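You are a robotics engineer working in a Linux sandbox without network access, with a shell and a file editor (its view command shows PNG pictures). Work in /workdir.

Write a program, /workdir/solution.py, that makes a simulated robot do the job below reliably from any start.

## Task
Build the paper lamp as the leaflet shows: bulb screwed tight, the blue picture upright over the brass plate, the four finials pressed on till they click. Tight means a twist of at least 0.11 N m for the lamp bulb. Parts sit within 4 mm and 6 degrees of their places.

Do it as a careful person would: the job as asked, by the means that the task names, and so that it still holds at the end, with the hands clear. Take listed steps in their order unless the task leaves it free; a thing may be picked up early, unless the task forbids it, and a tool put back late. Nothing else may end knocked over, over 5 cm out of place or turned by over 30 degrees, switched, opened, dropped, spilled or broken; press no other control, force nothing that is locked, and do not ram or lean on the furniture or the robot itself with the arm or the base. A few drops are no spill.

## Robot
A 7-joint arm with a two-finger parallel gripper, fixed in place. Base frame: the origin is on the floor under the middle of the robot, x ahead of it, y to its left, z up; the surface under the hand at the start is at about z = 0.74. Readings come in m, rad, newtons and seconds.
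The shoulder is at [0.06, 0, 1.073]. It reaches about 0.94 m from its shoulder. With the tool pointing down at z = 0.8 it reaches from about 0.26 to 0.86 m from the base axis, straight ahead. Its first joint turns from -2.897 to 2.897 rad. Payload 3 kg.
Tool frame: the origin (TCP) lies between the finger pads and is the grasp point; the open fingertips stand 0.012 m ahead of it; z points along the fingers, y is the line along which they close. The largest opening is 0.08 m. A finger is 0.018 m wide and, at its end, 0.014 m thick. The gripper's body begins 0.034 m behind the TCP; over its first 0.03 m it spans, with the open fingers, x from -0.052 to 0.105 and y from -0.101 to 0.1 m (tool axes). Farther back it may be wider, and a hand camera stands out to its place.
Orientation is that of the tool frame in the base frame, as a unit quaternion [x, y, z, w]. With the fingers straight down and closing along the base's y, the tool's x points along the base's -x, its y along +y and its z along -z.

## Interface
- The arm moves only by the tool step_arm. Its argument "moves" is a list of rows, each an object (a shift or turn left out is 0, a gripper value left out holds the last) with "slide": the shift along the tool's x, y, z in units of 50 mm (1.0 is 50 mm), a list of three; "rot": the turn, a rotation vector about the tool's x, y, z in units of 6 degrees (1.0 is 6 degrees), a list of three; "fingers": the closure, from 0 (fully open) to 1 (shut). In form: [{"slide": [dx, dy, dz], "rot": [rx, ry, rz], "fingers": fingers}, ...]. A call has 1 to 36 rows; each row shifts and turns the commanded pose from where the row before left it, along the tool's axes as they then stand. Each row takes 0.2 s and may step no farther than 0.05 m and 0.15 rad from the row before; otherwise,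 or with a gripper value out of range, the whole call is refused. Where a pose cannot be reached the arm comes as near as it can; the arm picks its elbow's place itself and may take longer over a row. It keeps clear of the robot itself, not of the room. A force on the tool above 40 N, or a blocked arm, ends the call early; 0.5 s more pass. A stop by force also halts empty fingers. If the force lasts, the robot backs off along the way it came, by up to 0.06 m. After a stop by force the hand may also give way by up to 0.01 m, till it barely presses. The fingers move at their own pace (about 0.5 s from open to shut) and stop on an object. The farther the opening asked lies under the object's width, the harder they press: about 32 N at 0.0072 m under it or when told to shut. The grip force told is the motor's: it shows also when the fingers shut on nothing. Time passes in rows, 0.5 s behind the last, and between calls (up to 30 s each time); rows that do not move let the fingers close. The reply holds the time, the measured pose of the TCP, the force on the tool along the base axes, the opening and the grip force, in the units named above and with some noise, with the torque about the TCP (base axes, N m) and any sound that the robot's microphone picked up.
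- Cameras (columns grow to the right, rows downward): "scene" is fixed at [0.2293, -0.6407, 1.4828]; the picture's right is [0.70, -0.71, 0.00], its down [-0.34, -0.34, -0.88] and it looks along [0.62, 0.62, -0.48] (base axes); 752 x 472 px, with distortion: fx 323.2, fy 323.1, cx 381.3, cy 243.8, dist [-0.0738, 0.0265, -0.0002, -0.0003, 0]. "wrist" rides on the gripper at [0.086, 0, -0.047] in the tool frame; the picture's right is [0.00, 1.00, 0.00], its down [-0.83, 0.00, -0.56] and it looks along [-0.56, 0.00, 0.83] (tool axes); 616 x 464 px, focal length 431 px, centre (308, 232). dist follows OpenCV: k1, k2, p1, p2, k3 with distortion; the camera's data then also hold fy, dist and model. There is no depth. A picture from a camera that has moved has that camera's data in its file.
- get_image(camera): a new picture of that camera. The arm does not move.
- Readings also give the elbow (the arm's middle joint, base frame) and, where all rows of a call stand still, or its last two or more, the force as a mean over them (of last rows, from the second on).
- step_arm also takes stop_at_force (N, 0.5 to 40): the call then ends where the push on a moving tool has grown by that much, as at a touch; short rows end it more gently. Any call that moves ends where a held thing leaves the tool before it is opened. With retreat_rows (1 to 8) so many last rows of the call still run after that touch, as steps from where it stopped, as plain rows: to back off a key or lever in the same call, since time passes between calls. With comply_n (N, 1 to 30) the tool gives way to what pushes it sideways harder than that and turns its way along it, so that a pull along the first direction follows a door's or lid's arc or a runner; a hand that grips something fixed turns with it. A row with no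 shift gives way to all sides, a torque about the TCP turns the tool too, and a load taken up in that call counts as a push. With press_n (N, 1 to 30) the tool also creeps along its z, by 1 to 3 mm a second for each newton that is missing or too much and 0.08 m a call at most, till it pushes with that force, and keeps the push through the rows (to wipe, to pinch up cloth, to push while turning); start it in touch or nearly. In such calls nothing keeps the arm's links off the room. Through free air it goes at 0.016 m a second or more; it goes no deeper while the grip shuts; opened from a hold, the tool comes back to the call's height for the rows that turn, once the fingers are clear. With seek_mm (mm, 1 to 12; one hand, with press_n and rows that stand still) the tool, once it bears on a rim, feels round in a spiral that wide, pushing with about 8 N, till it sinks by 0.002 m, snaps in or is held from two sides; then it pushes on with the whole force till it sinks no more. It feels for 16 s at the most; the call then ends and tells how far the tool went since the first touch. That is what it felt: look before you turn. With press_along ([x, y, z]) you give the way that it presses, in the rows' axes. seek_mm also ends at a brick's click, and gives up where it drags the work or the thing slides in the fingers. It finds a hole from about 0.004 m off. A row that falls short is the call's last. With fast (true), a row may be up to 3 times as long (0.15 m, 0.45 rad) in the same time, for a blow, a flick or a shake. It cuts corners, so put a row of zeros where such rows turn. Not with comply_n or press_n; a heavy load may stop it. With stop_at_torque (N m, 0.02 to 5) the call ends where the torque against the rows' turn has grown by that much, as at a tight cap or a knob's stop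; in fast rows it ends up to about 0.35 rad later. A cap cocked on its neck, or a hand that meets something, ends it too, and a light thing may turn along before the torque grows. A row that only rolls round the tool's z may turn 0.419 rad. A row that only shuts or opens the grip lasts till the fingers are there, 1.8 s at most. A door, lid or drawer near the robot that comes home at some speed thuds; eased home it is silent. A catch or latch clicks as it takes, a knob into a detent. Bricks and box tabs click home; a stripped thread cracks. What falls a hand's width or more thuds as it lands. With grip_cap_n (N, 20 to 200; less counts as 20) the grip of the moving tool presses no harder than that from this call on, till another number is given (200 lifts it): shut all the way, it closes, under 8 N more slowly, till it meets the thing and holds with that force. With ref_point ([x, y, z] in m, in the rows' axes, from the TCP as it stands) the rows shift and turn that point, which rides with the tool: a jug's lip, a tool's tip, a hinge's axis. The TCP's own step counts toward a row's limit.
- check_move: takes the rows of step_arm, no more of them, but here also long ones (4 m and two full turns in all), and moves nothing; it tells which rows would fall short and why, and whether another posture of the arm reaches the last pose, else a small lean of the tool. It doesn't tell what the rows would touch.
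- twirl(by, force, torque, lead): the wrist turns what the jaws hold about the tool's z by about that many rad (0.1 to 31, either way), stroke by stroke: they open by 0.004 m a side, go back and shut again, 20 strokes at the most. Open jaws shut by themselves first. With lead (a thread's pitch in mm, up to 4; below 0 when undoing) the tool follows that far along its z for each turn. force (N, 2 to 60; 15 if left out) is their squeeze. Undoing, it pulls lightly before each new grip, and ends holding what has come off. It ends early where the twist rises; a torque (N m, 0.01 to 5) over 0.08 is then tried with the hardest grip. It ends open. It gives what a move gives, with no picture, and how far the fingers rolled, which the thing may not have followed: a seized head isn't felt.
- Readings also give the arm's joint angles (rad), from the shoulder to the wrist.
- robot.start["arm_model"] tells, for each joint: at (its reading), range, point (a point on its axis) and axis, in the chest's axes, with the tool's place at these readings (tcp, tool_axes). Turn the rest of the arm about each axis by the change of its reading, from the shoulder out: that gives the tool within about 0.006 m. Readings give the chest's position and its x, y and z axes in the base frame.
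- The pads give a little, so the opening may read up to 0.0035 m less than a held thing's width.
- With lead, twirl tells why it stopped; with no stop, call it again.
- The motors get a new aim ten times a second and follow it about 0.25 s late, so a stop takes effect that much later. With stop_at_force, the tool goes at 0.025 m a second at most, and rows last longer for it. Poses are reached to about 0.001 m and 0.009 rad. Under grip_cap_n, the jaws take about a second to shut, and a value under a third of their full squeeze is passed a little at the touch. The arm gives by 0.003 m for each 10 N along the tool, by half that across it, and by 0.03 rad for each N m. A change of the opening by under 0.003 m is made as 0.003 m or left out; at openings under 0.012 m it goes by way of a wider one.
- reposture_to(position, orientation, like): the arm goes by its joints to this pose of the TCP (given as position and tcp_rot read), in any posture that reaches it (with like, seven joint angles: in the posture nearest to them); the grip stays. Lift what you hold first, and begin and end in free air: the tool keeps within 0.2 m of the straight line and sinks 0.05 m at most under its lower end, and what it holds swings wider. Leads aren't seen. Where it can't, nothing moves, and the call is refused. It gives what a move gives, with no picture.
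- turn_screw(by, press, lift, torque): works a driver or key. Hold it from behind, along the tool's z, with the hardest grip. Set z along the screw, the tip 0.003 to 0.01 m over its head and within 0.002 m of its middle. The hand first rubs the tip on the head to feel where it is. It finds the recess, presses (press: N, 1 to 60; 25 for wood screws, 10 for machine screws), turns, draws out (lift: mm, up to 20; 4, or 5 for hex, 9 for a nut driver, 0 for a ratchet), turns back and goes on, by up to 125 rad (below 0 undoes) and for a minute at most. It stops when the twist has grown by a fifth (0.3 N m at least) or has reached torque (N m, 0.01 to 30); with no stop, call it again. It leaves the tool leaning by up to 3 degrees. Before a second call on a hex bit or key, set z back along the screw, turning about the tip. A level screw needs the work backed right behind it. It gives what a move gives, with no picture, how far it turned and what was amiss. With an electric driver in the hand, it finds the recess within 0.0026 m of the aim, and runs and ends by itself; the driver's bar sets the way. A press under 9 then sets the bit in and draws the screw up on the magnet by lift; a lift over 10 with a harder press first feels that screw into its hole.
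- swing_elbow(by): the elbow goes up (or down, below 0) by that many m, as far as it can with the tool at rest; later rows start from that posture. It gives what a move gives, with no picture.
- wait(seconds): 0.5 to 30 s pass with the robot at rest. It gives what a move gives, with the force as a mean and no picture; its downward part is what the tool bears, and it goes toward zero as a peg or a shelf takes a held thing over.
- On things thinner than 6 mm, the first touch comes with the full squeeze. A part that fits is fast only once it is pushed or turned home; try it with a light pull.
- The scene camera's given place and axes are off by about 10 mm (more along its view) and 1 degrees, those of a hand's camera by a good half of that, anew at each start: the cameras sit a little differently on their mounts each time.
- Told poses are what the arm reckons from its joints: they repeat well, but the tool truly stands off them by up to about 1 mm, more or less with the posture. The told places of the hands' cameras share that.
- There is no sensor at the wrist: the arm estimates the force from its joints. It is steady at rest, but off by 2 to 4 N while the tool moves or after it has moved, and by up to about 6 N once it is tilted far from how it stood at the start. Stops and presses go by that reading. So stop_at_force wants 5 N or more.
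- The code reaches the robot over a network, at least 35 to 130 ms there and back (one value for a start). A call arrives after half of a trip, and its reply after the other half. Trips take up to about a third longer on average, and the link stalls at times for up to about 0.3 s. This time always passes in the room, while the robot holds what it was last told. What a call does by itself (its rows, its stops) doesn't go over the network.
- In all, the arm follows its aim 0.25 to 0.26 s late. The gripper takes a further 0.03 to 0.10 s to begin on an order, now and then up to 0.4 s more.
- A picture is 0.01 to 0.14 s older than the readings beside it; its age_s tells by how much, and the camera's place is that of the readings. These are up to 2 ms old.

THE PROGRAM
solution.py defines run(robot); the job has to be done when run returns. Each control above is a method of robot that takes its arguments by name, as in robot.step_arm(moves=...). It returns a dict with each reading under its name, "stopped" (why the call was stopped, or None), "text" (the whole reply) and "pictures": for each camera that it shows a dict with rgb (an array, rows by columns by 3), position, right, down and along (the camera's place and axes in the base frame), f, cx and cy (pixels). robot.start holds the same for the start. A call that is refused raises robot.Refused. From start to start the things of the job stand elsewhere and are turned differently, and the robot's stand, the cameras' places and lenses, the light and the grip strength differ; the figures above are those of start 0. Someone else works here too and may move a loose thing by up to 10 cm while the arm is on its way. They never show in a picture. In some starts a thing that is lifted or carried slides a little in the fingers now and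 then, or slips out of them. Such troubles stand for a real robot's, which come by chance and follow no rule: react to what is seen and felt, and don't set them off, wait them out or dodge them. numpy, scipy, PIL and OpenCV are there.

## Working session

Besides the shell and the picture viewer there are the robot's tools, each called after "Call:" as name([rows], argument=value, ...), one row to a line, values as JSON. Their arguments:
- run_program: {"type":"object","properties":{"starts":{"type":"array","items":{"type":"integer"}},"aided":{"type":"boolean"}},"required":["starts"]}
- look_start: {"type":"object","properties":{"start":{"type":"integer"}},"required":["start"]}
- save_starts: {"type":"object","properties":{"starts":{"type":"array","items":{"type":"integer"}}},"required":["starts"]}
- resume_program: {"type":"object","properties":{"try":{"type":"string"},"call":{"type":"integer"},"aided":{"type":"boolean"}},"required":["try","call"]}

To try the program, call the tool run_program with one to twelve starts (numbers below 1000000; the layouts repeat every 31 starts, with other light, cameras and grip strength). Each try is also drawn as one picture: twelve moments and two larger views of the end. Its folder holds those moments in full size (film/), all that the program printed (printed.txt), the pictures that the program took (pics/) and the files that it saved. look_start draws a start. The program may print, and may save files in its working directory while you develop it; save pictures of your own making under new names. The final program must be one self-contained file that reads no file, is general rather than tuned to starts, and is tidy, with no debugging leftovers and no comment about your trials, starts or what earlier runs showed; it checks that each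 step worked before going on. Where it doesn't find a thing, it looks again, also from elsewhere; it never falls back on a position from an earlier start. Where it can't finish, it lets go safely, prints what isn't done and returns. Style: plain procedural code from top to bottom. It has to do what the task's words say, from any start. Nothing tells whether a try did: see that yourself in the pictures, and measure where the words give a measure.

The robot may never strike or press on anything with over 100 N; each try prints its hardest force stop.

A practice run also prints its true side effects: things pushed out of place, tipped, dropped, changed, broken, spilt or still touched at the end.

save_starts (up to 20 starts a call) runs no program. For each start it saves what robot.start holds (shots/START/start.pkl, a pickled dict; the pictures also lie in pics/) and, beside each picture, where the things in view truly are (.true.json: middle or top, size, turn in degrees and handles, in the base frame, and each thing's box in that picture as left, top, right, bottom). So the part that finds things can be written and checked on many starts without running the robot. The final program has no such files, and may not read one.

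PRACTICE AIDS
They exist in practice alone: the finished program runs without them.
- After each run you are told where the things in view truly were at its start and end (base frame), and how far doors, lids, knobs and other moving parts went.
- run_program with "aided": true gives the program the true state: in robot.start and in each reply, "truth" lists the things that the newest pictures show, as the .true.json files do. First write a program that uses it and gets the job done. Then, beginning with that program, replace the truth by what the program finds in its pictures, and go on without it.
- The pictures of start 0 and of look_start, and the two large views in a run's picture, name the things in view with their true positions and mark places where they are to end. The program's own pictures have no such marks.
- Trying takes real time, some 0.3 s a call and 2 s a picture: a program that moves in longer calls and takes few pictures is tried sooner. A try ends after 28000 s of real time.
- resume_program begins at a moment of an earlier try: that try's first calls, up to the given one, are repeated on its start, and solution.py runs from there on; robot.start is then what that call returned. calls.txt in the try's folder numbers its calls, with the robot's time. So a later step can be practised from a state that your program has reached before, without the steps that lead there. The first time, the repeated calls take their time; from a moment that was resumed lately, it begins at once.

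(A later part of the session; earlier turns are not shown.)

```bash
cd /workdir && cat src/20_move.py src/30_see.py
```

```text
# ---------------------------------------------------------------- moving

def call(control, **arguments):
    """Calls one of the robot's controls, and sees that the load is still in the hand."""
    try:
        STATE["reply"] = getattr(STATE["robot"], control)(**arguments)
    except STATE["robot"].Refused as refusal:
        raise Trouble(f"the robot refused a move ({refusal})")
    STATE["snapped"] |= "snap" in STATE["reply"]["text"]
    if STATE["load"] and opening() < 0.5 * STATE["width"]:
        name, STATE["load"], STATE["aim"] = STATE["load"][0], None, measured()
        if opening() > 0.003:       # it may still hang by a thinner part
            nudge(-Z * 0.025, 0.002, stop_at_force=5)
        fingers(STATE["open"])
        raise Trouble(f"the {kind_of(name)} slipped out of the fingers")
    return STATE["reply"]


def measured():
    return pose_of(Rotation.from_quat(STATE["reply"]["tcp_rot"]).as_matrix(), STATE["reply"]["position"])


def opening():
    return STATE["reply"]["grip_width"]


def slide(goal, step=0.025, **options):
    """Moves the tool in a straight line, step metres to a row. Tells whether it got there unstopped."""
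    start = STATE["aim"]
    way = goal[:3, 3] - start[:3, 3]
    swing = Rotation.from_matrix(start[:3, :3].T @ goal[:3, :3]).as_rotvec()
    count = int(max(np.linalg.norm(way) / step, np.linalg.norm(swing) / min(4 * step, 0.12))) + 1
    rows = [{"slide": (way / count / 0.05 @ (start @ turn(swing * row / count))[:3, :3]).tolist(),
             "rot": (swing / count / (6 * DEG)).tolist()} for row in range(count)]
    for first in range(0, count, 36):
        stopped = call("step_arm", moves=rows[first:first + 36], **options)["stopped"]
        if stopped:
            break
    arrived = not stopped and np.linalg.norm(measured()[:3, 3] - goal[:3, 3]) < 0.004
    STATE["aim"] = goal if arrived else measured()
    return arrived


def nudge(way, step=0.025, **options):
    return slide(shift(way) @ STATE["aim"], step, **options)


def fingers(width, **options):
    call("step_arm", moves=[{"fingers": float(np.clip(1 - width / 0.08, 0, 1))}], **options)
    return opening()


def sweep(start, end):
    return np.linspace(start, end, int(np.abs(end - start).max() / 0.04) + 3)


def sweep_gap(chain):
    """The clearance of the arm as it swings from posture to posture."""
    joints = np.vstack([sweep(*leg) for leg in zip(chain, chain[1:])])
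    return min(hand_gap(forward(joints)[0], opening(), load=STATE["load"]).min(), arm_gap(joints).min())


def levelled(start, end):
    """A chain of postures from start to end that keeps the tool from sinking under both."""
    chain = np.linspace(start, end, 2 + int(np.abs(end - start).max() / 0.5))
    tools = forward(chain)[0]
    tools[:, 2, 3] = np.maximum(tools[:, 2, 3], tools[[0, -1], 2, 3].min())
    return np.clip(inverse(tools, chain)[0], *ARM["limits"].T)


def raised(joints, height):
    """A posture with the tool raised to a height, and drawn aside if need be; None if there is no free way up."""
    pose = forward(joints[None])[0][0]
    if pose[2, 3] > height - 0.02:
        return joints
    asides = np.array([np.zeros(3)] + [size * heading(yaw) for size in (0.03, 0.07, 0.12, 0.18) for yaw in np.arange(8) * 45 * DEG])
    lines = np.array([[shift((aside + Z * (height - pose[2, 3])) * part) @ pose for part in np.linspace(0, 1, 16)] for aside in asides])
    results, errors = inverse(lines[:, -1], np.tile(joints, (len(lines), 1)), 15)
    room = np.minimum(results - ARM["limits"][:, 0], ARM["limits"][:, 1] - results).min(1)
    usable = np.flatnonzero((errors < 0.002) & (results[:, 3] > 0.75) & (room > 0.06))
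    if not len(usable):
        return None
    gap = hand_gap(lines[usable].reshape(-1, 4, 4), opening(), load=STATE["load"]).reshape(len(usable), -1)
    free = gap.min(1) > np.minimum(gap[:, 0] - 0.001, 0.002)
    cost = np.linalg.norm(asides[usable], axis=1) + 10 * np.maximum(np.minimum(gap[:, 0], 0.012) - gap.min(1), 0)
    return results[usable[np.where(free, cost, np.inf).argmin()]] if free.any() else None


def route(start, end):
    """A chain of postures from over start to over end, as low as may be, along which the arm can swing freely."""
    over, best, best_gap = [start, end], None, 0.006
    for height in (0, 0.86, 0.92, 0.98, 1.04, 1.1, 1.16, 1.22, 1.3):
        for index, joints in enumerate((start, end)):
            higher = raised(joints, height)
            over[index] = over[index] if higher is None else higher
        for chain in (list(over), levelled(*over)):
            gap = sweep_gap(chain)
            if gap > 0.022:
                return chain
            if gap > best_gap:
                best, best_gap = chain, gap
    if best is None:
        raise NoWay("the arm has no free route")
    return best


def swing_to(start, end, pose=None):
    """Goes by the joints, in halves where the tool would stray far from the straight line."""
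    tools = forward(sweep(start, end))[0]
    places = tools[:, :3, 3]
    stray = np.linalg.norm(places - np.linspace(places[0], places[-1], len(places)), axis=1).max()
    if stray > 0.12 or places[:, 2].min() < min(places[0, 2], places[-1, 2]) - 0.03:
        swing_to(start, (start + end) / 2)
        return swing_to((start + end) / 2, end, pose)
    pose = tools[-1] if pose is None else pose
    stopped = call("reposture_to", position=pose[:3, 3].tolist(), like=end.tolist(),
                   orientation=Rotation.from_matrix(pose[:3, :3]).as_quat().tolist())["stopped"]
    STATE["aim"] = measured() if stopped else pose
    if stopped and np.linalg.norm(measured()[:3, 3] - pose[:3, 3]) > 0.01:
        raise Trouble(f"the arm was stopped on its way ({stopped})")


def travel(pose, joints):
    """Brings the tool through free air to a pose, with these joint angles."""
    start = np.array(STATE["reply"]["joint angles"])
    chain = route(start, joints)
    rise, fall = np.diff(forward(np.array([start, chain[0], joints, chain[-1]]))[0][:, :3, 3], axis=0)[::2]
    if np.linalg.norm(rise) > 0.001:
        nudge(rise, 0.04)
    for posture in chain[1:-1]:
        swing_to(np.array(STATE["reply"]["joint angles"]), posture)
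    swing_to(np.array(STATE["reply"]["joint angles"]), chain[-1], shift(fall) @ pose)
    if np.linalg.norm(fall) > 0.001 and not slide(pose, 0.03) and STATE["reply"]["stopped"]:
        raise Trouble("the hand met something on its way down")
# ---------------------------------------------------------------- pictures

# What each material looks like beside the table: (brightness, warmth, likeness to mahogany).
PALETTE = {"black": (0, 0, 1), "dark": (0.25, 0, 1), "steel": (0.5, -0.2, 0), "brass": (0.6, 1, 0), "wood": (1, 1, 0),
           "table": (1, 0, 0), "white": (1.6, -0.3, 0)}


def ramp(values, low, high):
    return np.clip((values - low) / (high - low), 0, 1)


def look():
    """A new picture of the wrist camera, with its colours taken relative to the table's."""
    call("wait", seconds=0.7)
    picture = STATE["robot"].get_image(camera="wrist")["pictures"]["wrist"]
    rgb = cv2.GaussianBlur(picture["rgb"].astype(np.float32), (0, 0), 0.8)
    rgb /= CAMERA.setdefault("cast", unit(np.median(rgb[:340].reshape(-1, 3), 0)))
    red, green, blue = (rgb / np.percentile(rgb.mean(2), 65)).transpose(2, 0, 1)
    total = red + green + blue + 0.15
    dark = ramp((red - 1.6 * green + 0.6 * blue) / total, 0.02, 0.045)
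    sombre = np.maximum(dark, ramp(total, 0.65, 0.45))
    return {"told": camera_pose(picture), "focal": picture["f"], "centre": np.array([picture["cx"], picture["cy"]]) - 0.5,
            "tool": camera_pose(picture) @ invert(CAMERA["mount"]), "opening": opening(), "load": STATE["load"],
            "tones": np.dstack([total / 3, 1.5 * (red - blue), sombre]), "dark": dark, "sombre": sombre,
            "wood": ramp((green - blue) / total, 0.02, 0.05) * ramp(red - blue, 0.1, 0.2) * (1 - dark),
            "brass": ramp((green - blue) / total, 0.06, 0.15) * ramp(red - blue, 0.1, 0.25),
            "white": ramp((blue - red) / total, 0, 0.06) * ramp(total, 1.5, 3), "blue": ramp((blue - red) / total, 0.04, 0.12)}


def camera_pose(picture):
    axes = np.array([picture["right"], picture["down"], picture["along"]]).T
    return pose_of(Rotation.from_matrix(axes).as_matrix(), picture["position"])


def eye_of(view):
    return view["told"] @ CAMERA["error"]


def project(view, points):
    local = apply(invert(eye_of(view)), points)
    return view["centre"] + view["focal"] * local[..., :2] / np.maximum(local[..., 2:], 1e-3)


def sample(image, pixels):
    pixels = np.clip(pixels, -9, 9999).astype(np.float32)
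    return cv2.remap(image, pixels[..., 0], pixels[..., 1], cv2.INTER_LINEAR, borderMode=cv2.BORDER_REPLICATE)


def in_picture(view, pixels, margin=4):
    return ((pixels > margin) & (pixels < np.array(view["dark"].shape[::-1]) - margin)).all(-1)


def scenery(view, things):
    """The boxes of the known things, the load and the fingers, with some things put elsewhere or (None) left out.

    Returns their poses, half sizes and colours, and for each the name of its thing and its number there.
    """
    load = {view["load"][0]: view["tool"] @ view["load"][1]} if view["load"] else {}
    things = {name: pose for name, pose in {**WORLD, **load, **things}.items() if pose is not None and kind_of(name) in CREASES}
    parts = [boxes_of(SHAPES[kind_of(name)], pose) for name, pose in things.items()]
    parts.append(boxes_of(finger_shape(view["opening"]), view["tool"]))
    owners = [(name, index) for name in things for index in range(len(SOLIDS[kind_of(name)]))]
    colours = [PALETTE[SOLIDS[kind_of(name)][index][0]] for name, index in owners] + [PALETTE["black"]] * 4
    return np.concatenate([part[0] for part in parts]), np.concatenate([part[1] for part in parts]), np.array(colours), owners


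def first_hit(view, boxes, points, own=None):
    """Follows the rays to points: how far beyond each it meets a box other than its own, and that box's colour."""
    poses, halves, colours, _ = boxes
    eye = eye_of(view)[:3, 3]
    starts = np.einsum("bji,bj->bi", poses[:, :3, :3], eye - poses[:, :3, 3])
    ways = (unit(points - eye) @ poses[:, :3, :3]).transpose(1, 0, 2) + 1e-12
    enter = ((-np.sign(ways) * halves - starts) / ways).max(2)
    leave = ((np.sign(ways) * halves - starts) / ways).min(2)
    depth = np.where((enter < leave) & (leave > 0), enter, np.inf)
    if own is not None:
        depth[np.arange(len(points)), own] = np.inf
    beyond = depth.min(1) - np.linalg.norm(points - eye, axis=1)
    return beyond, np.where(np.isinf(beyond)[:, None], PALETTE["table"], colours[depth.argmin(1)])


def face_values(view, image, name, face, across, up):
    """An image's values on a grid over a thing's face (which looks along -y), masked where the view misses it."""
    xs, zs = np.meshgrid(across, up)
    points = apply(face, np.dstack([xs, 0 * xs, zs]))
    pixels = project(view, points)
    seen = first_hit(view, scenery(view, {name: None}), points.reshape(-1, 3))[0].reshape(xs.shape) > 0
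    seen &= in_picture(view, pixels) & (unit(points - eye_of(view)[:3, 3]) @ face[:3, 1] > 0.2)
    return np.ma.array(sample(image, pixels), mask=~seen)


# ---------------------------------------------------------------- fitting a thing's outline

def creases(solids):
    """Points along the convex edges: place, stretch of edge, the normals of the two faces, and the solid's number."""
    rows = []
    for index, (_, grid) in enumerate(solids):
        faces = unit(np.cross(grid[:-1, 1:] - grid[1:, :-1], grid[1:, 1:] - grid[:-1, :-1]))
        for edges in ((grid[1:-1, :-1], grid[1:-1, 1:], faces[1:], faces[:-1]),
                      (grid[:-1, :-1], grid[1:, :-1], np.roll(faces, 1, 1), faces)):
            for start, end, left, right in zip(*(array.reshape(-1, 3) for array in edges)):
                if np.cross(left, right) @ (end - start) > 1e-7:
                    count = int(np.linalg.norm(end - start) / 0.004) + 1
                    stretch = (end - start) / count
                    rows += [(*(start + stretch * (k + 0.5)), *stretch, *left, *right, index) for k in range(count)]
    return np.split(np.array(rows), [3, 6, 9, 12], 1)


CREASES = {kind: creases(solids) for kind, solids in SOLIDS.items() if solids[0][0] != "table"}


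def outline(view, things):
    """The outline of some things where it should show: points, outward normals in the picture, contrasts, pixel lengths."""
    boxes, eye, rows = scenery(view, things), eye_of(view), []
    for name, pose in things.items():
        points, stretches, left, right, solids = CREASES[kind_of(name)]
        rays = points - apply(invert(pose), eye[:3, 3])
        rim = ((left * rays).sum(1) > 0) != ((right * rays).sum(1) > 0)
        outward = unit(np.cross(stretches[rim], rays[rim]))
        outward *= np.sign((outward * (left + right)[rim]).sum(1))[:, None]
        rows.append(np.c_[apply(pose, points[rim]), stretches[rim] @ pose[:3, :3].T, outward @ pose[:3, :3].T,
                          solids[rim] + boxes[3].index((name, 0))])
    rows = np.vstack(rows)
    points, stretches, outward, own = np.split(rows[in_picture(view, project(view, rows[:, :3]))], [3, 6, 9], 1)
    own = own[:, 0].astype(int)
    beyond, behind = first_hit(view, boxes, points + 0.0015 * outward, own)
    contrasts = boxes[2][own] - behind
    shows = (beyond > -0.0015) & (np.linalg.norm(contrasts, axis=1) > 0.1)
    if view["load"] and view["load"][0] in things:
        contrasts[np.isinf(beyond)] = 0
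    lengths = np.linalg.norm(project(view, points + stretches) - project(view, points), axis=1)
    return points[shows], unit(outward[shows] @ eye[:3, :2]), contrasts[shows], lengths[shows]


def pad_outline(view):
    """Like outline, for the black pads on the fingers: their ends, and the seams where they meet the fingers."""
    ends = [(0.009, side * (view["opening"] / 2 + y), 0.0099, 0, -1) for side in (1, -1) for y in np.linspace(0.003, 0.007, 6)]
    seams = [(0.009, side * (view["opening"] / 2 + 0.00935), z, side, 0) for side in (1, -1) for z in np.linspace(0.002, 0.006, 6)]
    rows = np.array(ends + seams)
    rows = rows[in_picture(view, project(view, apply(view["tool"], rows[:, :3])))]
    return apply(view["tool"], rows[:, :3]), rows[:, 3:], np.tile(-X, (len(rows), 1)), np.full(len(rows), 12.0)


def find_edges(view, pixels, normals, contrasts, reach):
    """How far along its normal each pixel's edge lies, and how sure that edge is (0 to 1)."""
    steps = np.arange(-round(reach) - 1.5, round(reach) + 1.6, 0.5)
    line, aside = pixels[:, None] + steps[:, None] * normals[:, None], normals[:, None, ::-1] * (1.2, -1.2)
    tones = sum(sample(view["tones"], line + side * aside) for side in (-1, 0, 1)) / 3
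    # The likeness to mahogany tells wood from shadow when far off; brightness places the edge more exactly.
    weights, drops = (1, 1, 3 if reach > 3 else 0.1), tones[:, :-4] - tones[:, 4:]
    drop = np.where(contrasts.any(1)[:, None], (drops * unit(contrasts * weights)[:, None]).sum(2), np.linalg.norm(drops[..., :2], axis=2))
    steps, each = steps[2:-2], np.arange(len(pixels))
    best = 1 + (drop * np.exp(-0.5 * (steps / reach) ** 2))[:, 1:-1].argmax(1)
    for _ in range(3):
        before, peak, after = drop[each, best - 1], drop[each, best], drop[each, best + 1]
        offsets = steps[best] + 0.25 * np.clip((before - after) / np.minimum(before - 2 * peak + after, -1e-9), -2, 2)
        best = np.clip(best + np.argmax([before, peak, after], 0) - 1, 1, len(steps) - 2)
    return offsets, ramp(peak / (tones[each, best, 0] + 0.15), 0.03, 0.12) * (peak >= np.maximum(before, after))


def edge_rows(view, edges, spread, pivot):
    """A row for each outline point: its rates for shifts and turns of the things (6) and of the camera (6) and for a
    swelling of the outline, then the offset to its edge, the sureness, the length and the reach.

    All are in grains: a grain is a pixel far off and 0.4 mm close by, which is how well an edge can be told.
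    """
    points, normals, contrasts, lengths = edges
    if not len(points):
        return np.zeros((0, 17))
    eye = eye_of(view)
    local = apply(invert(eye), points)
    grain = np.hypot(1, 0.0004 * view["focal"] / local[:, 2:])
    grains_per_metre = view["focal"] / local[:, 2:] / grain
    reach = np.clip(spread * np.median(grains_per_metre), 2.5, 40)
    offsets, sure = find_edges(view, project(view, points), normals * grain, contrasts, reach)
    seen = np.c_[normals, -(normals * local[:, :2]).sum(1) / local[:, 2]] * grains_per_metre
    pull = seen @ eye[:3, :3].T @ pivot[:3, :3]
    return np.c_[pull, np.cross(apply(invert(pivot), points), pull), -seen, -np.cross(local, seen), np.ones(len(points)),
                 offsets, sure, lengths / grain[:, 0], np.full(len(points), reach)]


def fit(views, name, pose, freedom, spread, pivot=None, mount_freedom=(0,) * 6):
    """Draws a thing's outline onto the edges in the views, from up to spread metres off.

    freedom gives the likely shifts and turns in the pivot's axes (the thing's own, if left out), and
    mount_freedom those of the camera on its mount, for which the finger pads count too once they are
    within reach. Returns the pose, the share of the outline that was found, and the found length in grains.
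    """
    pivot = pose if pivot is None else pivot
    start, error, change = pose, CAMERA["error"], np.zeros(13)
    stiffness = np.diag(np.maximum(np.r_[freedom, mount_freedom, 0.3], 1e-7) ** -2.0)
    for count in range(int(np.log2(spread / 0.001) * 1.5) + 2):
        things = with_parts(name, pose)
        rows = np.vstack([edge_rows(view, outline(view, things), spread * 0.63 ** count, pivot @ shift(change[:3])) for view in views])
        if any(mount_freedom) and spread < 0.01:
            pads = np.vstack([edge_rows(view, pad_outline(view), spread * 0.63 ** count, pivot) for view in views])
            pads[:, :6] = pads[:, 12] = 0
            rows = np.vstack([rows] + 3 * [pads])
        rates, (offsets, sure, lengths, reach), step = rows[:, :13], rows[:, 13:].T, np.zeros(13)
        change[12] = 0
        for scale in np.geomspace(1, 0.25, 5):
            weights = sure * np.minimum(lengths, 6) / 6 / (1 + ((offsets - rates @ step) / (scale * reach)) ** 2) ** 2
            step = np.linalg.solve(rates.T @ (rates * weights[:, None]) + stiffness,
                                   rates.T @ (weights * offsets) - stiffness @ change)
        change += step
        pose = pivot @ shift(change[:3]) @ turn(change[3:6]) @ invert(pivot) @ start
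        CAMERA["error"] = error @ shift(change[6:9]) @ turn(change[9:12])
    found = lengths @ (sure * ramp(np.abs(offsets - rates @ step), 2, 1))
    return pose, found / max(lengths.sum(), 1), found


# ---------------------------------------------------------------- searching the table

# How each thing rests on the table: the colour and the half sizes of its plan, the height of that plan,
# its pose over the middle of the plan, and the number of turns that look alike in the plan but not in outline.
RESTS = {
    "base": ("dark", (0.08, 0.08), 0.033, shift(Z * 0.033), [0]),
    "frame": ("dark", (0.075, 0.075), 0.012, np.eye(4), [0, 90]),
    "post rack": ("wood", (0.0225, 0.1), 0.024, shift(Z * 0.024), [0]),
    "panel rack": ("wood", (0.0675, 0.095), 0.028, shift(Z * 0.028), [0]),
    "block": ("wood", (0.025, 0.025), 0.024, shift(Z * 0.024), [0]),
    "leaflet": ("white", (0.215, 0.02), 0, shift(-Y * 0.02) @ turn(-X * 27 * DEG), [0]),
    "finial": ("brass", (0.015, 0.008), 0.009, shift((-0.015, 0, 0.009)) @ turn(Y * QUARTER), [0, 180]),
    "bulb": ("white", (0.016, 0.016), 0.019, shift(Z * 0.019) @ turn(Y * 75 * DEG) @ shift(-Z * 0.047), range(0, 360, 30)),
}
ON_TABLE = (0.01, 0.01, 0.00005, 0, 0, 0.3)          # the freedom of a thing that may have moved
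STEADY = (0.0003, 0.0003, 0.00005, 0, 0, 0.003)      # and of one that should not have


def open_ground(view, name):
    """The mask of the pixels that no known thing but the named one covers."""
    mask = np.ones(view["dark"].shape, np.float32)
    poses, halves, _, _ = scenery(view, dict.fromkeys(with_parts(name, np.eye(4))))
    for pose, half in zip(poses, halves):
        corners = apply(pose, np.array([(*corner, side) for corner in CORNERS for side in (-1, 1)]) * (half + 0.002))
        if apply(invert(eye_of(view)), corners)[:, 2].min() > 0.01:
            cv2.fillConvexPoly(mask, cv2.convexHull(project(view, corners).round().astype(np.int32)), 0)
    return mask


def likely_places(views, name, count):
    """Matches a thing's plan with the table as seen from above; returns the best places, each as a level pose."""
    colour, half, height = RESTS[kind_of(name)][:3]
    cell = 0.002 if max(half) < 0.03 else 0.004
    xs, ys = np.meshgrid(np.arange(0.25, 1.15, cell), np.arange(-0.7, 0.9, cell), indexing="ij")
    grid, values, seen = np.dstack([xs, ys, 0 * xs + TABLE + height]), 0, 1e-6
    for view in views:
        pixels = project(view, grid)
        weight = sample(open_ground(view, name), pixels) * in_picture(view, pixels, 0)
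        values, seen = values + weight * sample(view[colour], pixels), seen + weight
    plan, size = (values / seen).astype(np.float32), int(np.hypot(*half) / cell) + 7
    offsets = np.dstack(np.mgrid[-size:size + 1, -size:size + 1]) * cell
    period = 2 * np.pi if name == "leaflet" else QUARTER if half[0] == half[1] else np.pi
    yaws, scores = np.arange(0, period, min(0.4, 1.5 * cell / max(half))), []
    for yaw in yaws:
        local = offsets @ turn(Z * yaw)[:2, :2]
        outside = (np.abs(local) - half).max(2)
        if name == "frame":
            outside = np.maximum(outside, 0.046 - np.abs(local).max(2))
        inner, outer = outside < 0, (outside > cell) & (outside < 5 * cell)
        if name == "leaflet":
            outer &= local[..., 1] < half[1]
        scores.append(cv2.filter2D(plan, -1, inner / inner.sum() - outer / outer.sum()))
    best = np.max(scores, 0)
    peaks = np.argwhere((best == ndimage.maximum_filter(best, 11)) & (best > 0.15))
    peaks = sorted(map(tuple, peaks), key=lambda peak: -best[peak])[:count]
    return [upright(xs[peak], ys[peak], TABLE, yaws[np.argmax([score[peak] for score in scores])]) for peak in peaks]


def fit_resting(views, name, place):
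    """Fits a thing that rests at about this place, in each of the turns that its plan leaves open."""
    _, half, _, rest, turns = RESTS[kind_of(name)]
    spread = 0.005 + 0.08 * max(half)
    return max((fit(views, name, place @ turn(Z * angle * DEG) @ rest, ON_TABLE, spread, shift(place[:3, 3]))
                for angle in turns), key=lambda result: result[2])
```

```bash
cd /workdir && cat src/40_stock.py
```

```text
# ---------------------------------------------------------------- looking round

def aimed(eye, target, yaw):
    """The tool pose that has the camera at eye and looking at target, with the top of the picture towards yaw."""
    along = unit(np.subtract(target, eye))
    right = unit(np.cross(along, heading(yaw)))
    return pose_of(np.c_[right, np.cross(along, right), along], eye) @ invert(CAMERA["mount"])


def look_from(tools, penalties=0):
    """Takes a picture from the best of some tool poses; the list is empty if the arm can take none of them."""
    try:
        index, joints = best_path([[tool] for tool in tools], penalties, opening(), load=STATE["load"])
        travel(tools[index], joints[0])
    except NoWay:
        return []
    return [look()]


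def look_at(target, side, slope, distance):
    """Looks down at a point from about the given side (a yaw) and slope; upright hands are preferred."""
    choices = [(side + swing * DEG, slope + rise * DEG, roll * DEG)
               for swing in (0, -30, 30) for rise in (0, 12) for roll in (0, 45, -45, 80, -80, 135, -135, 180)]
    tools = [aimed(target + distance * (np.cos(up) * heading(yaw) + np.sin(up) * Z), target, yaw + roll)
             for yaw, up, roll in choices]
    return look_from(tools, np.array([abs(yaw - side) + 2 * (up - slope) + 0.6 * abs(roll) for yaw, up, roll in choices]))


def survey():
    """Pictures of the whole table from high above, from other viewpoints after each trouble."""
    views = []
    for radius, bearing in ((0.52, 16), (0.54, -20), (0.78, -26), (0.8, -6), (0.8, 13), (0.8, 33), (0.62, 47)):
        yaw = (bearing + wrap(7 * STATE["troubles"], 18)) * DEG
        views += look_from([aimed(radius * heading(yaw) + (1.3 - drop) * Z, 1.06 * radius * heading(yaw) + TABLE * Z, yaw + roll)
                            for drop in (0, 0.08) for roll in (0, -0.5, 0.5)], np.array([0, 0.3, 0.3, 1, 1.3, 1.3]))
    return views


def search(name, views):
    """Looks for a thing on the table in the views, and more closely where they leave doubt. Tells whether it was found."""
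    forget(name)
    finds, places = [], likely_places(views, name, 10)
    places[1:1] = [place @ shift(way * 0.3 * max(RESTS[kind_of(name)][1])) for place in places[:1] for way in (X, -X, Y, -Y)]
    for place in places:
        pose, share, length = fit_resting(views, name, place)
        if share > 0.45 and length > 50 and gaps(*boxes_of(SHAPES[kind_of(name)], pose[None]), ("table", "unseen")).min() > -0.008:
            finds.append((share * length, pose))
            if share > 0.75 and length > 400:
                break
    for evidence, pose in sorted(finds, key=lambda find: -find[0])[:3]:
        WORLD.update(with_parts(name, pose))
        if evidence > 250 or follow(name, look_at(pose[:3, 3], np.pi, 78 * DEG, 0.33)):
            return True
        forget(name)
    return False


def follow(name, views, spread=0.006, freedom=ON_TABLE):
    """Corrects the place of a thing that rests about where it was. Tells whether it is there."""
    if not views:
        return False
    pose, share, length = fit(views, name, WORLD[name], freedom, spread, shift(WORLD[name][:3, 3]))
    if share > 0.5 and length > 30:
        WORLD.update(with_parts(name, pose))
    return share > 0.5 and length > 30


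def expect(name, views, spread=0.006):
    """Follows a thing that has to be there."""
    if not follow(name, views, spread):
        forget(name)
        raise Trouble(f"the {kind_of(name)} is not where it should be")


def calibrate(views):
    """Finds the base and, by seeing it from all round, the error of the camera's mount. Returns the new views."""
    places = likely_places(views, "base", 1)
    if not places:
        raise Trouble("the base is not to be seen")
    base = places[0] @ RESTS["base"][3]
    sides = [(yaw_of(base) + side * QUARTER, 56 * DEG) for side in range(4)] + [(np.arctan2(base[1, 3], base[0, 3]), 88 * DEG)]
    near = [view for side, slope in sides for view in look_at(base[:3, 3], side, slope, 0.38)]
    for spread, used in ((0.025, near), (0.008, near + views)):
        base = fit(used, "base", base, (0.02, 0.02, 0.0001, 0, 0, 0.1), spread, None, (0.01,) * 3 + (0.012,) * 3)[0]
    if len(near) < 4 or min(fit([view], "base", base, (0.001,) * 3 + (0,) * 3, 0.001)[1] for view in near) < 0.45:
        CAMERA["error"] = np.eye(4)
        raise Trouble("the views of the base do not agree")
    WORLD["base"] = base
    return near


def colour_share(views, colour, name, face, across, up):
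    """How much of a patch on a face has a colour; nan if the views do not show it."""
    values = np.ma.concatenate([face_values(view, view[colour], name, face, across, up) for view in views])
    return values.mean() if values.count() > 0.4 * len(across) * len(up) else np.nan


def stripes(view, name, face):
    """How strongly a post's face is striped lengthwise, from -1 to 1; 0 if the view does not show it."""
    rows = np.ma.compress_rows(face_values(view, view["tones"][..., 0].copy(), name, face,
                                           np.linspace(-0.0055, 0.0055, 12), np.linspace(0.04, 0.15, 50)))
    return np.clip((np.ptp(rows.mean(0)) / rows.mean() - 0.4) / 0.2, -1, 1) if len(rows) > 15 else 0


def turn_to_match(name, signs, pattern):
    """Turns a square thing by quarters so that the signs seen on its sides (-1 to 1) match a pattern."""
    scores = np.array([np.roll(pattern, count) @ np.nan_to_num(np.clip(signs, -1, 1)) for count in range(4)])
    WORLD[name] = WORLD[name] @ turn(Z * scores.argmax() * QUARTER)
    return np.diff(np.sort(scores))[-1] > 1.5


def faces_of(name, half):
    return [WORLD[name] @ turn(Z * side * QUARTER) @ shift(-Y * half) for side in range(4)]


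def find_plate(views):
    for side in range(4):
        shares = np.array([colour_share(views, "sombre", "base", face, np.linspace(-0.025, 0.025, 20), np.linspace(-0.02, -0.01, 5))
                           for face in faces_of("base", 0.08)])
        if turn_to_match("base", (0.6 - shares) / 0.2, (1, -1, -1, -1)):
            return
        views = views + look_at(WORLD["base"][:3, 3], yaw_of(WORLD["base"]) + (side - 1.3) * QUARTER, 45 * DEG, 0.3)
    raise Trouble("the brass plate is not to be seen")


def find_grooves():
    """Turns each post so that its two grooved faces are where they are seen."""
    views, rack = [], WORLD["post rack"]
    near, signs = yaw_of(rack) + np.pi * (rack[:3, 0] @ rack[:3, 3] > 0), np.zeros((4, 4))
    for side, distance in ((45, 0.3), (-45, 0.3), (35, 0.24), (-35, 0.24), (135, 0.3), (-135, 0.3)):
        for view in look_at(apply(rack, Z * 0.09), near + side * DEG, 45 * DEG, distance):
            if follow("post rack", [view]):
                views.append(view)
                signs += [[stripes(view, name, face) for face in faces_of(name, 0.01)] for name in POSTS]
        if len(views) > 1 and follow("post rack", views) and all([turn_to_match(name, sign, (-1, 1, 1, -1))
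                                                                  for name, sign in zip(POSTS, signs)]):
            return
    raise Trouble("the grooves of the posts are not to be made out")


def find_picture():
    """Turns the panels' faces to the robot, as they stand in their rack, and finds the blue one."""
    rack, views = WORLD["panel rack"], []
    WORLD.update(with_parts("panel rack", rack @ turn(Z * np.pi * (rack[:3, 1] @ rack[:3, 3] < 0))))
    for side, slope in ((-90, 50), (-60, 65), (90, 60)):
        views += look_at(apply(rack, Z * 0.09), yaw_of(WORLD["panel rack"]) + side * DEG, slope * DEG, 0.34)
        shares = np.nan_to_num([np.fmax(*(colour_share(views, "blue", name, face, np.linspace(-0.04, 0.04, 12), np.linspace(0.1, 0.14, 8))
                                          for face in faces_of(name, 0)[::2])) for name in PANELS]) if views else np.zeros(4)
        if np.diff(np.sort(shares))[-1] > 0.3:
            STATE["picture"] = PANELS[shares.argmax()]
            return
    raise Trouble("the blue picture is not to be seen")


def ground_covered():
    """Points a centimetre apart where there surely is table: the rectangle round the kit, square to the fixed racks."""
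    rack = WORLD["post rack"]
    corners = apply(invert(rack), np.vstack([apply(WORLD[name], np.c_[CORNERS * SHAPES[name][0][1][:2], np.zeros(4)])
                                             for name in ("leaflet", "frame", "panel rack", "post rack", "block", "base")]))
    low, high = corners.min(0) + 0.03, corners.max(0) - 0.03
    return apply(rack, np.mgrid[low[0]:high[0]:0.01, low[1]:high[1]:0.01, :1].reshape(3, -1).T) * (1, 1, 0)


def take_stock():
    """Calibrates the camera and finds everything on the table."""
    for name in [name for name in WORLD if kind_of(name) in CREASES]:
        del WORLD[name]
    WORLD["unseen"] = shift((0.83, 0, TABLE))
    fingers(0.05)
    views = survey()
    views += calibrate(views)
    for name in ("leaflet", "frame", "panel rack", "post rack", "block", "bulb", *FINIALS):
        if not search(name, views):
            raise Trouble(f"the {kind_of(name)} is not to be seen")
        if name == "post rack":
            del WORLD["unseen"]
    STATE["ground"] = ground_covered()
    find_plate(views)
    find_grooves()
    find_picture()


def find_again(name, views):
    """Looks for a thing where it was last, and then all over the table."""
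    home = WORLD[name] = HOMES[name]
    near = look_at(apply(home, SHAPES[kind_of(name)][0][0]), np.pi, 70 * DEG, 0.33)
    if not follow(name, near, 0.012) and not (kind_of(name) in RESTS and search(name, views + near)):
        forget(name)
        HOMES[name] = home
    elif name == "base":
        base = WORLD["base"] @ turn(Z * QUARTER * round((yaw_of(home) - yaw_of(WORLD["base"])) / QUARTER))
        WORLD.update(with_parts("base", base))


def look_again():
    """Finds the loose things anew, after one of them was not where it should be."""
    views = survey()
    for name in ("base", "frame", "bulb", *FINIALS):
        if name in WORLD and name not in BUILT and not follow(name, views):
            forget(name)
    for name in ("base", *PARTS):
        if name not in WORLD and name not in BUILT:
            find_again(name, views)
    if "base" not in WORLD:
        raise Trouble("the base is not to be seen")


def sits_right(name, views):
    """Whether the views show a part in its seat of the lamp."""
    pose, share, length = fit(views, name, WORLD[name], (0.001,) * 3 + (0.005,) * 3, 0.003)
    return share > 0.5 and length > 25 and apart(pose, WORLD[name]) < 0.004


def inspect(names):
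    """Looks at the lamp from side after side till some parts have shown in their seats. Returns those that are missing."""
    missing = set()
    for side, slope in ((180, 62), (125, 55), (235, 55), (180, 40)):
        views = look_at(apply(WORLD["base"], Z * (0.1 if len(BUILT) > 1 else 0)), side * DEG, slope * DEG, 0.36)
        if views:
            names = [name for name in names if not sits_right(name, views)] if follow("base", views) else names
            missing |= {name for name in names if outline(views[0], {name: WORLD[name]})[3].sum() > 40}
        if not names:
            break
    return [name for name in names if name in missing]
```

```bash
cd /workdir && cat src/50_handle.py
```

```text
# ---------------------------------------------------------------- taking and putting

# How each kind is held: the height of the grip on its axis, its width there, the room for the open
# fingers, and the turns about its axis and the pitches (degrees) that the hand may take.
GRIPS = {
    "base": (0.0155, 0.032, 0.02, range(0, 360, 30), (0, 15, 30)),
    "bulb": (0.047, 0.038, 0.018, (0, 180), (25, 35, 45, 55, 65, 75, 85)),
    "post": (0.155, 0.02, 0.016, (0, 90, 180, 270), (0, 15, 30, 45)),
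    "panel": (0.152, 0.005, 0.025, (0, 180), (0, 10, 20)),
    "frame": (0.052, 0.014, 0.026, (0, 180), (0, 15, 30)),
    "finial": (0.013, 0.018, 0.016, (0, 180), (0, 15, 45, 60, 75, 90, 105)),
}
# How far each kind goes down from its first touch of the lamp to its seat.
DEPTHS = {"bulb": 0.011, "post": 0.016, "panel": 0.16, "frame": 0.023, "finial": 0.011}
HOVER = 0.032     # how high over that first touch the load is brought before it is lowered
LOOSE = 0.002     # how high a finial stays on its peg until it is pressed
# Where the load feels for its way in, from the place where that should be.
TAPS = [size * heading(yaw * DEG) for size, yaws in ((0, [0]), (0.002, [90, 270, 0, 180]), (0, [0]),
                                                     (0.003, [45, 225, 135, 315]), (0.004, [90, 270, 0, 180])) for yaw in yaws]
# Things that lie: the height of their middle on the axis, and the ways to hold them if they only have to be moved,
# the surest first: the place along the axis, the opening, and the skews and rolls (degrees) that the hand may take.
LYING = {
    "finial": (0.015, [(0, 0.034, (0, 15, -15), [0]), (0.001, 0.05, (90, 75, 105), [0]), (-0.002, 0.026, [0], [0]),
                       (-0.001, 0.044, (30, 45, 60, -30, -45, -60), [0])]),
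    "bulb": (0.047, [(0, 0.056, (0, 15, -15), [0]), (0, 0.05, (0, 15, -15, 30, -30), (0, 12, -12, 24, -24)),
                     (-0.014, 0.08, [90], [0]), (0, 0.052, (42, -42), (0, 12, -12))]),
}


def on_table(name, pose):
    return kind_of(name) in RESTS and pose[2, 3] < TABLE + 0.05


def open_width(name):
    return sum(GRIPS[kind_of(name)][1:3])


def clear_of_table(name, grip, width):
    """A grip, raised as far as the tips of the open fingers need."""
    tool = WORLD[name] @ grip
    lowest = apply(tool, np.c_[CORNERS * (0.009, width / 2 + 0.014), np.full(4, 0.012)])[:, 2].min()
    return invert(WORLD[name]) @ shift(Z * max(TABLE + 0.002 - lowest, 0)) @ tool


def grips_for(name):
    """The tool poses, in a part's own axes, by which it can be taken and set in its seat."""
    height, _, _, spins, pitches = GRIPS[kind_of(name)]
    pitches = np.unique([pitches, np.negative(pitches)]) * DEG
    heights = np.maximum(height, 0.0035 + 0.012 * np.abs(np.cos(pitches)) + 0.009 * np.abs(np.sin(pitches)))
    if kind_of(name) == "finial" and WORLD[name][2, 2] > 0.9:
        spins, heights = range(0, 360, 45), heights + 0.001
    grips = [from_above(Z * height, spin * DEG, pitch) for spin in spins for pitch, height in zip(pitches, heights)]
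    return [clear_of_table(name, grip, open_width(name)) for grip in grips if (WORLD[name] @ grip)[2, 2] < -0.3]


def middle_of(name):
    """A level pose in the middle of a lying finial or of the bulb's globe, heading along its axis."""
    pose = WORLD[name]
    return upright(*apply(pose, Z * LYING[kind_of(name)][0]), np.arctan2(pose[1, 2], pose[0, 2]))


def shifting_grips(name):
    """Sets of grips by which a lying thing can be moved, each with its opening."""
    middle = invert(WORLD[name]) @ middle_of(name)
    return [([clear_of_table(name, middle @ from_above(X * along, (skew + side) * DEG, pitch * DEG) @ turn(X * roll * DEG), width)
              for skew in skews for side in (0, 180) for pitch in range(-45, 46, 15) for roll in rolls], width)
            for along, width, skews, rolls in LYING[kind_of(name)][1]]


def take_path(tool):
    return [tool @ shift(-Z * 0.07), tool @ shift(-Z * 0.035), tool, shift(Z * 0.04) @ tool]


def put_path(tool, depth):
    return [shift(Z * (depth + HOVER)) @ tool, shift(Z * depth / 2) @ tool, tool, tool @ shift(-Z * 0.03), tool @ shift(-Z * 0.06)]


def leaning(tools):
    return np.arccos(np.clip([-tool[2, 2] for tool in tools], -1, 1))


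def rate_takes(tools, width, skip):
    joints, cost = rate_paths([take_path(tool) for tool in tools], width, skip)
    return joints, cost + leaning(tools)


def rate_puts(tools, width, depth, skip):
    joints, cost = rate_paths([put_path(tool, depth) for tool in tools], width, skip)
    return joints, cost + 0.5 * leaning(tools)


def best_transfer(name, grips, width, goals, depth, penalties=0):
    """The best way to bring a thing to one of some goals: its cost, the grip, the joints before it and the goal's index."""
    joints, take_cost = rate_takes([WORLD[name] @ grip for grip in grips], width, [name])
    cost = np.full((len(grips), len(goals)), np.inf)
    for index in np.flatnonzero(np.isfinite(take_cost)):
        there, put_cost = rate_puts([goal @ grips[index] for goal in goals], width, depth, [name])
        cost[index] = take_cost[index] + put_cost + 0.1 * np.abs(there[:, 0] - joints[index, -1]).max(1) + penalties
    index, goal = np.unravel_index(cost.argmin(), cost.shape)
    return cost[index, goal], grips[index], joints[index, 0], goal


def take(name, grip, width, joints, slack=0):
    """Goes to a thing, looks whether it is still there, grips it and lifts it; it may be wider than usual by slack."""
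    planned = WORLD[name]
    fingers(width)
    travel(planned @ grip @ shift(-Z * 0.07), joints)
    if on_table(name, planned):
        expect(name, [look()])
    elif kind_of(name) != "panel":
        follow(name, [look()], 0.003, STEADY)
    if apart(planned, WORLD[name]) > 0.006 or angle_between(planned, WORLD[name]) > 12 * DEG:
        raise Trouble(f"the {kind_of(name)} has moved")
    tool = WORLD[name] @ grip
    slide(tool @ shift(-Z * 0.035))
    arrived = slide(tool, 0.005, stop_at_force=10)
    if not arrived or not -0.0045 < fingers(0) - GRIPS[kind_of(name)][1] < 0.0025 + slack:
        fingers(width)
        slide(tool @ shift(-Z * 0.07))
        raise Trouble(f"the fingers did not get hold of the {kind_of(name)}")
    held = invert(measured()) @ WORLD[name]
    held[1, 3] = invert(grip)[1, 3]
    STATE.update(load=(name, pose_of(invert(grip)[:3, :3], held[:3, 3])), width=opening(), open=width)
    forget(name)
    nudge(Z * 0.04, 0.01)


def check_load(view):
    """Corrects the pose of an upright load, which may have swung between the pads, or slid down as it hangs or hung."""
    name, held = STATE["load"]
    tool, pose = view["tool"], view["tool"] @ held
    level = upright(*tool[:3, 3], np.arctan2(-tool[0, 1], tool[1, 1]))
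    # A post is seen too nearly end on to tell its height; touch tells that.
    play = 0 if kind_of(name) == "post" else 0.001
    downs = {"post": [], "bulb": [-Z, -pose[:3, :3] @ HOMES[name][2, :3]]}.get(kind_of(name), [-Z])
    slides = [0 * Z] + [size * down for down in downs for size in (0.003, 0.006, 0.009, 0.012)]
    fits = [fit([view], name, shift(way) @ pose, (play / 2, 0.0003, play, 0.002, 0.0005, 0.0005), 0.004, level) for way in slides]
    fits.append(fit([view], name, pose, (0.001, 0.0003, 3 * play, 0.002, 0.03, 0.0005), 0.012, level))
    doubts = [5 * np.linalg.norm(way) for way in slides] + [0.15]
    pose, share, _ = fits[np.argmax([share - doubt for (_, share, _), doubt in zip(fits, doubts)])]
    if share > 0.5:
        STATE["load"] = view["load"] = name, invert(tool) @ pose


def tool_for(pose):
    return pose @ invert(STATE["load"][1])


def height_over(goal):
    return measured()[2, 3] - tool_for(goal)[2, 3]


def hover_over(goal, depth):
    joints = best_path([put_path(tool_for(goal), depth)], 0, opening())[1][0]
    travel(tool_for(shift(Z * (depth + HOVER)) @ goal), joints)


def enter(goal, depth, floor):
    """Taps round the rim of a seat till the load goes in, down to floor over its goal at the most. Tells whether it did."""
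    rim = depth + 0.008
    for aside in TAPS:
        target = goal @ shift(aside)
        slide(tool_for(shift(Z * (rim + 0.008)) @ target), 0.005, stop_at_force=8)
        for _ in range(3):
            miss = (target - measured() @ STATE["load"][1])[:3, 3]
            nudge(miss * (0.7, 0.7, 0) - Z * 0.002, 0.003)
        if nudge(Z * (floor - height_over(goal)), 0.001, stop_at_force=5) or height_over(goal) < depth - min(depth / 7, 0.006):
            return True
        rim = height_over(goal) + 0.002
        nudge(Z * 0.008, 0.004)
    return False


def lower(goal):
    """Lowers the load till it bears on something, a little more firmly if that is too early. Returns how high it stays."""
    for force in (6, 9, 13):
        if height_over(goal) < 0.02 or nudge(Z * (0.012 - height_over(goal)), 0.004, stop_at_force=force):
            nudge(-Z * (height_over(goal) + 0.008), 0.001, stop_at_force=force)
        if height_over(goal) < 0.0025:
            break
    return height_over(goal)


def insert(goal, depth):
    """Feels the load into a seat, or lifts it clear again. Tells whether it is in."""
    if enter(goal, depth, max(depth - 0.012, 0.001)) and abs(lower(goal)) < min(0.7 * depth, 0.016):
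        return True
    nudge(Z * (depth + HOVER - height_over(goal)), 0.005, stop_at_force=15)
    return False


def press_on():
    """Presses the finial in the hand down till it clicks. Tells whether it did."""
    for force in (20, 30):
        if not STATE["snapped"]:
            call("step_arm", moves=[{}] * 10, press_n=force, press_along=(-STATE["aim"][2, :3]).tolist())
            STATE["aim"] = measured()
    return STATE["snapped"] or not nudge(Z * 0.02, 0.001, stop_at_force=6)


def let_go(pose):
    """Opens the fingers and draws them back, leaving the load at a pose."""
    name, STATE["load"] = STATE["load"][0], None
    WORLD.update(with_parts(name, pose))
    fingers(STATE["open"])
    slide(STATE["aim"] @ shift(-Z * 0.06), 0.015)


def put_down(goal):
    """Sets the load on the table, and sees where it comes to rest."""
    name = STATE["load"][0]
    hover_over(goal, 0)
    lower(goal)
    let_go(goal)
    expect(name, look_at(goal[:3, 3], np.pi, 75 * DEG, 0.36) if name in ("base", "frame") else [look()], 0.012)


def sight_seat(seat):
    """Brings the load over a seat of the lamp and looks at both; where the lamp does not show, also from elsewhere."""
    kind = kind_of(STATE["load"][0])
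    hover_over(WORLD["base"] @ seat, DEPTHS[kind])
    view = look()
    check_load(view)
    if kind == "finial":
        follow("base", [view], 0.004, STEADY)
    elif kind != "frame" and not follow("base", [view]):       # the frame hides the lamp from the camera
        expect("base", look_at(WORLD["base"][:3, 3], np.pi, 60 * DEG, 0.4))
        hover_over(WORLD["base"] @ seat, DEPTHS[kind])


def park(seat):
    """Leaves the finial in the hand loose on a peg, to be taken again from above."""
    sight_seat(seat)
    goal = shift(Z * LOOSE) @ WORLD["base"] @ seat
    if not enter(goal, DEPTHS["finial"] - LOOSE, 0.0015):
        raise Trouble("the finial does not go onto its peg")
    let_go(goal)


def put_back():
    """Returns the load to where it was taken from."""
    name = STATE["load"][0]
    home = HOMES[name]
    if on_table(name, home):
        put_down(home)
    elif kind_of(name) == "finial":
        park(invert(WORLD["base"]) @ shift(-Z * LOOSE) @ home)
    else:
        depth = 0.016 if kind_of(name) == "post" else 0.022
        hover_over(home, depth)
        check_load(look())
        if not insert(home, depth):
            raise Trouble(f"the {kind_of(name)} does not go back into its rack")
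        let_go(home)


def put_in(seat):
    """Sets the load in a seat of the lamp, and sees that it stays there."""
    name, STATE["snapped"] = STATE["load"][0], False
    kind = kind_of(name)
    for _ in range(2):
        sight_seat(seat)
        if insert(WORLD["base"] @ seat, DEPTHS[kind]) and (kind != "finial" or press_on()):
            break
    else:
        raise Trouble(f"the {kind} does not go into its seat")
    BUILT[name] = seat
    let_go(WORLD["base"] @ seat)
    if kind != "finial" and inspect([name]):
        del BUILT[name]
        forget(name)
        raise Trouble(f"the {kind} is not in its seat")
```

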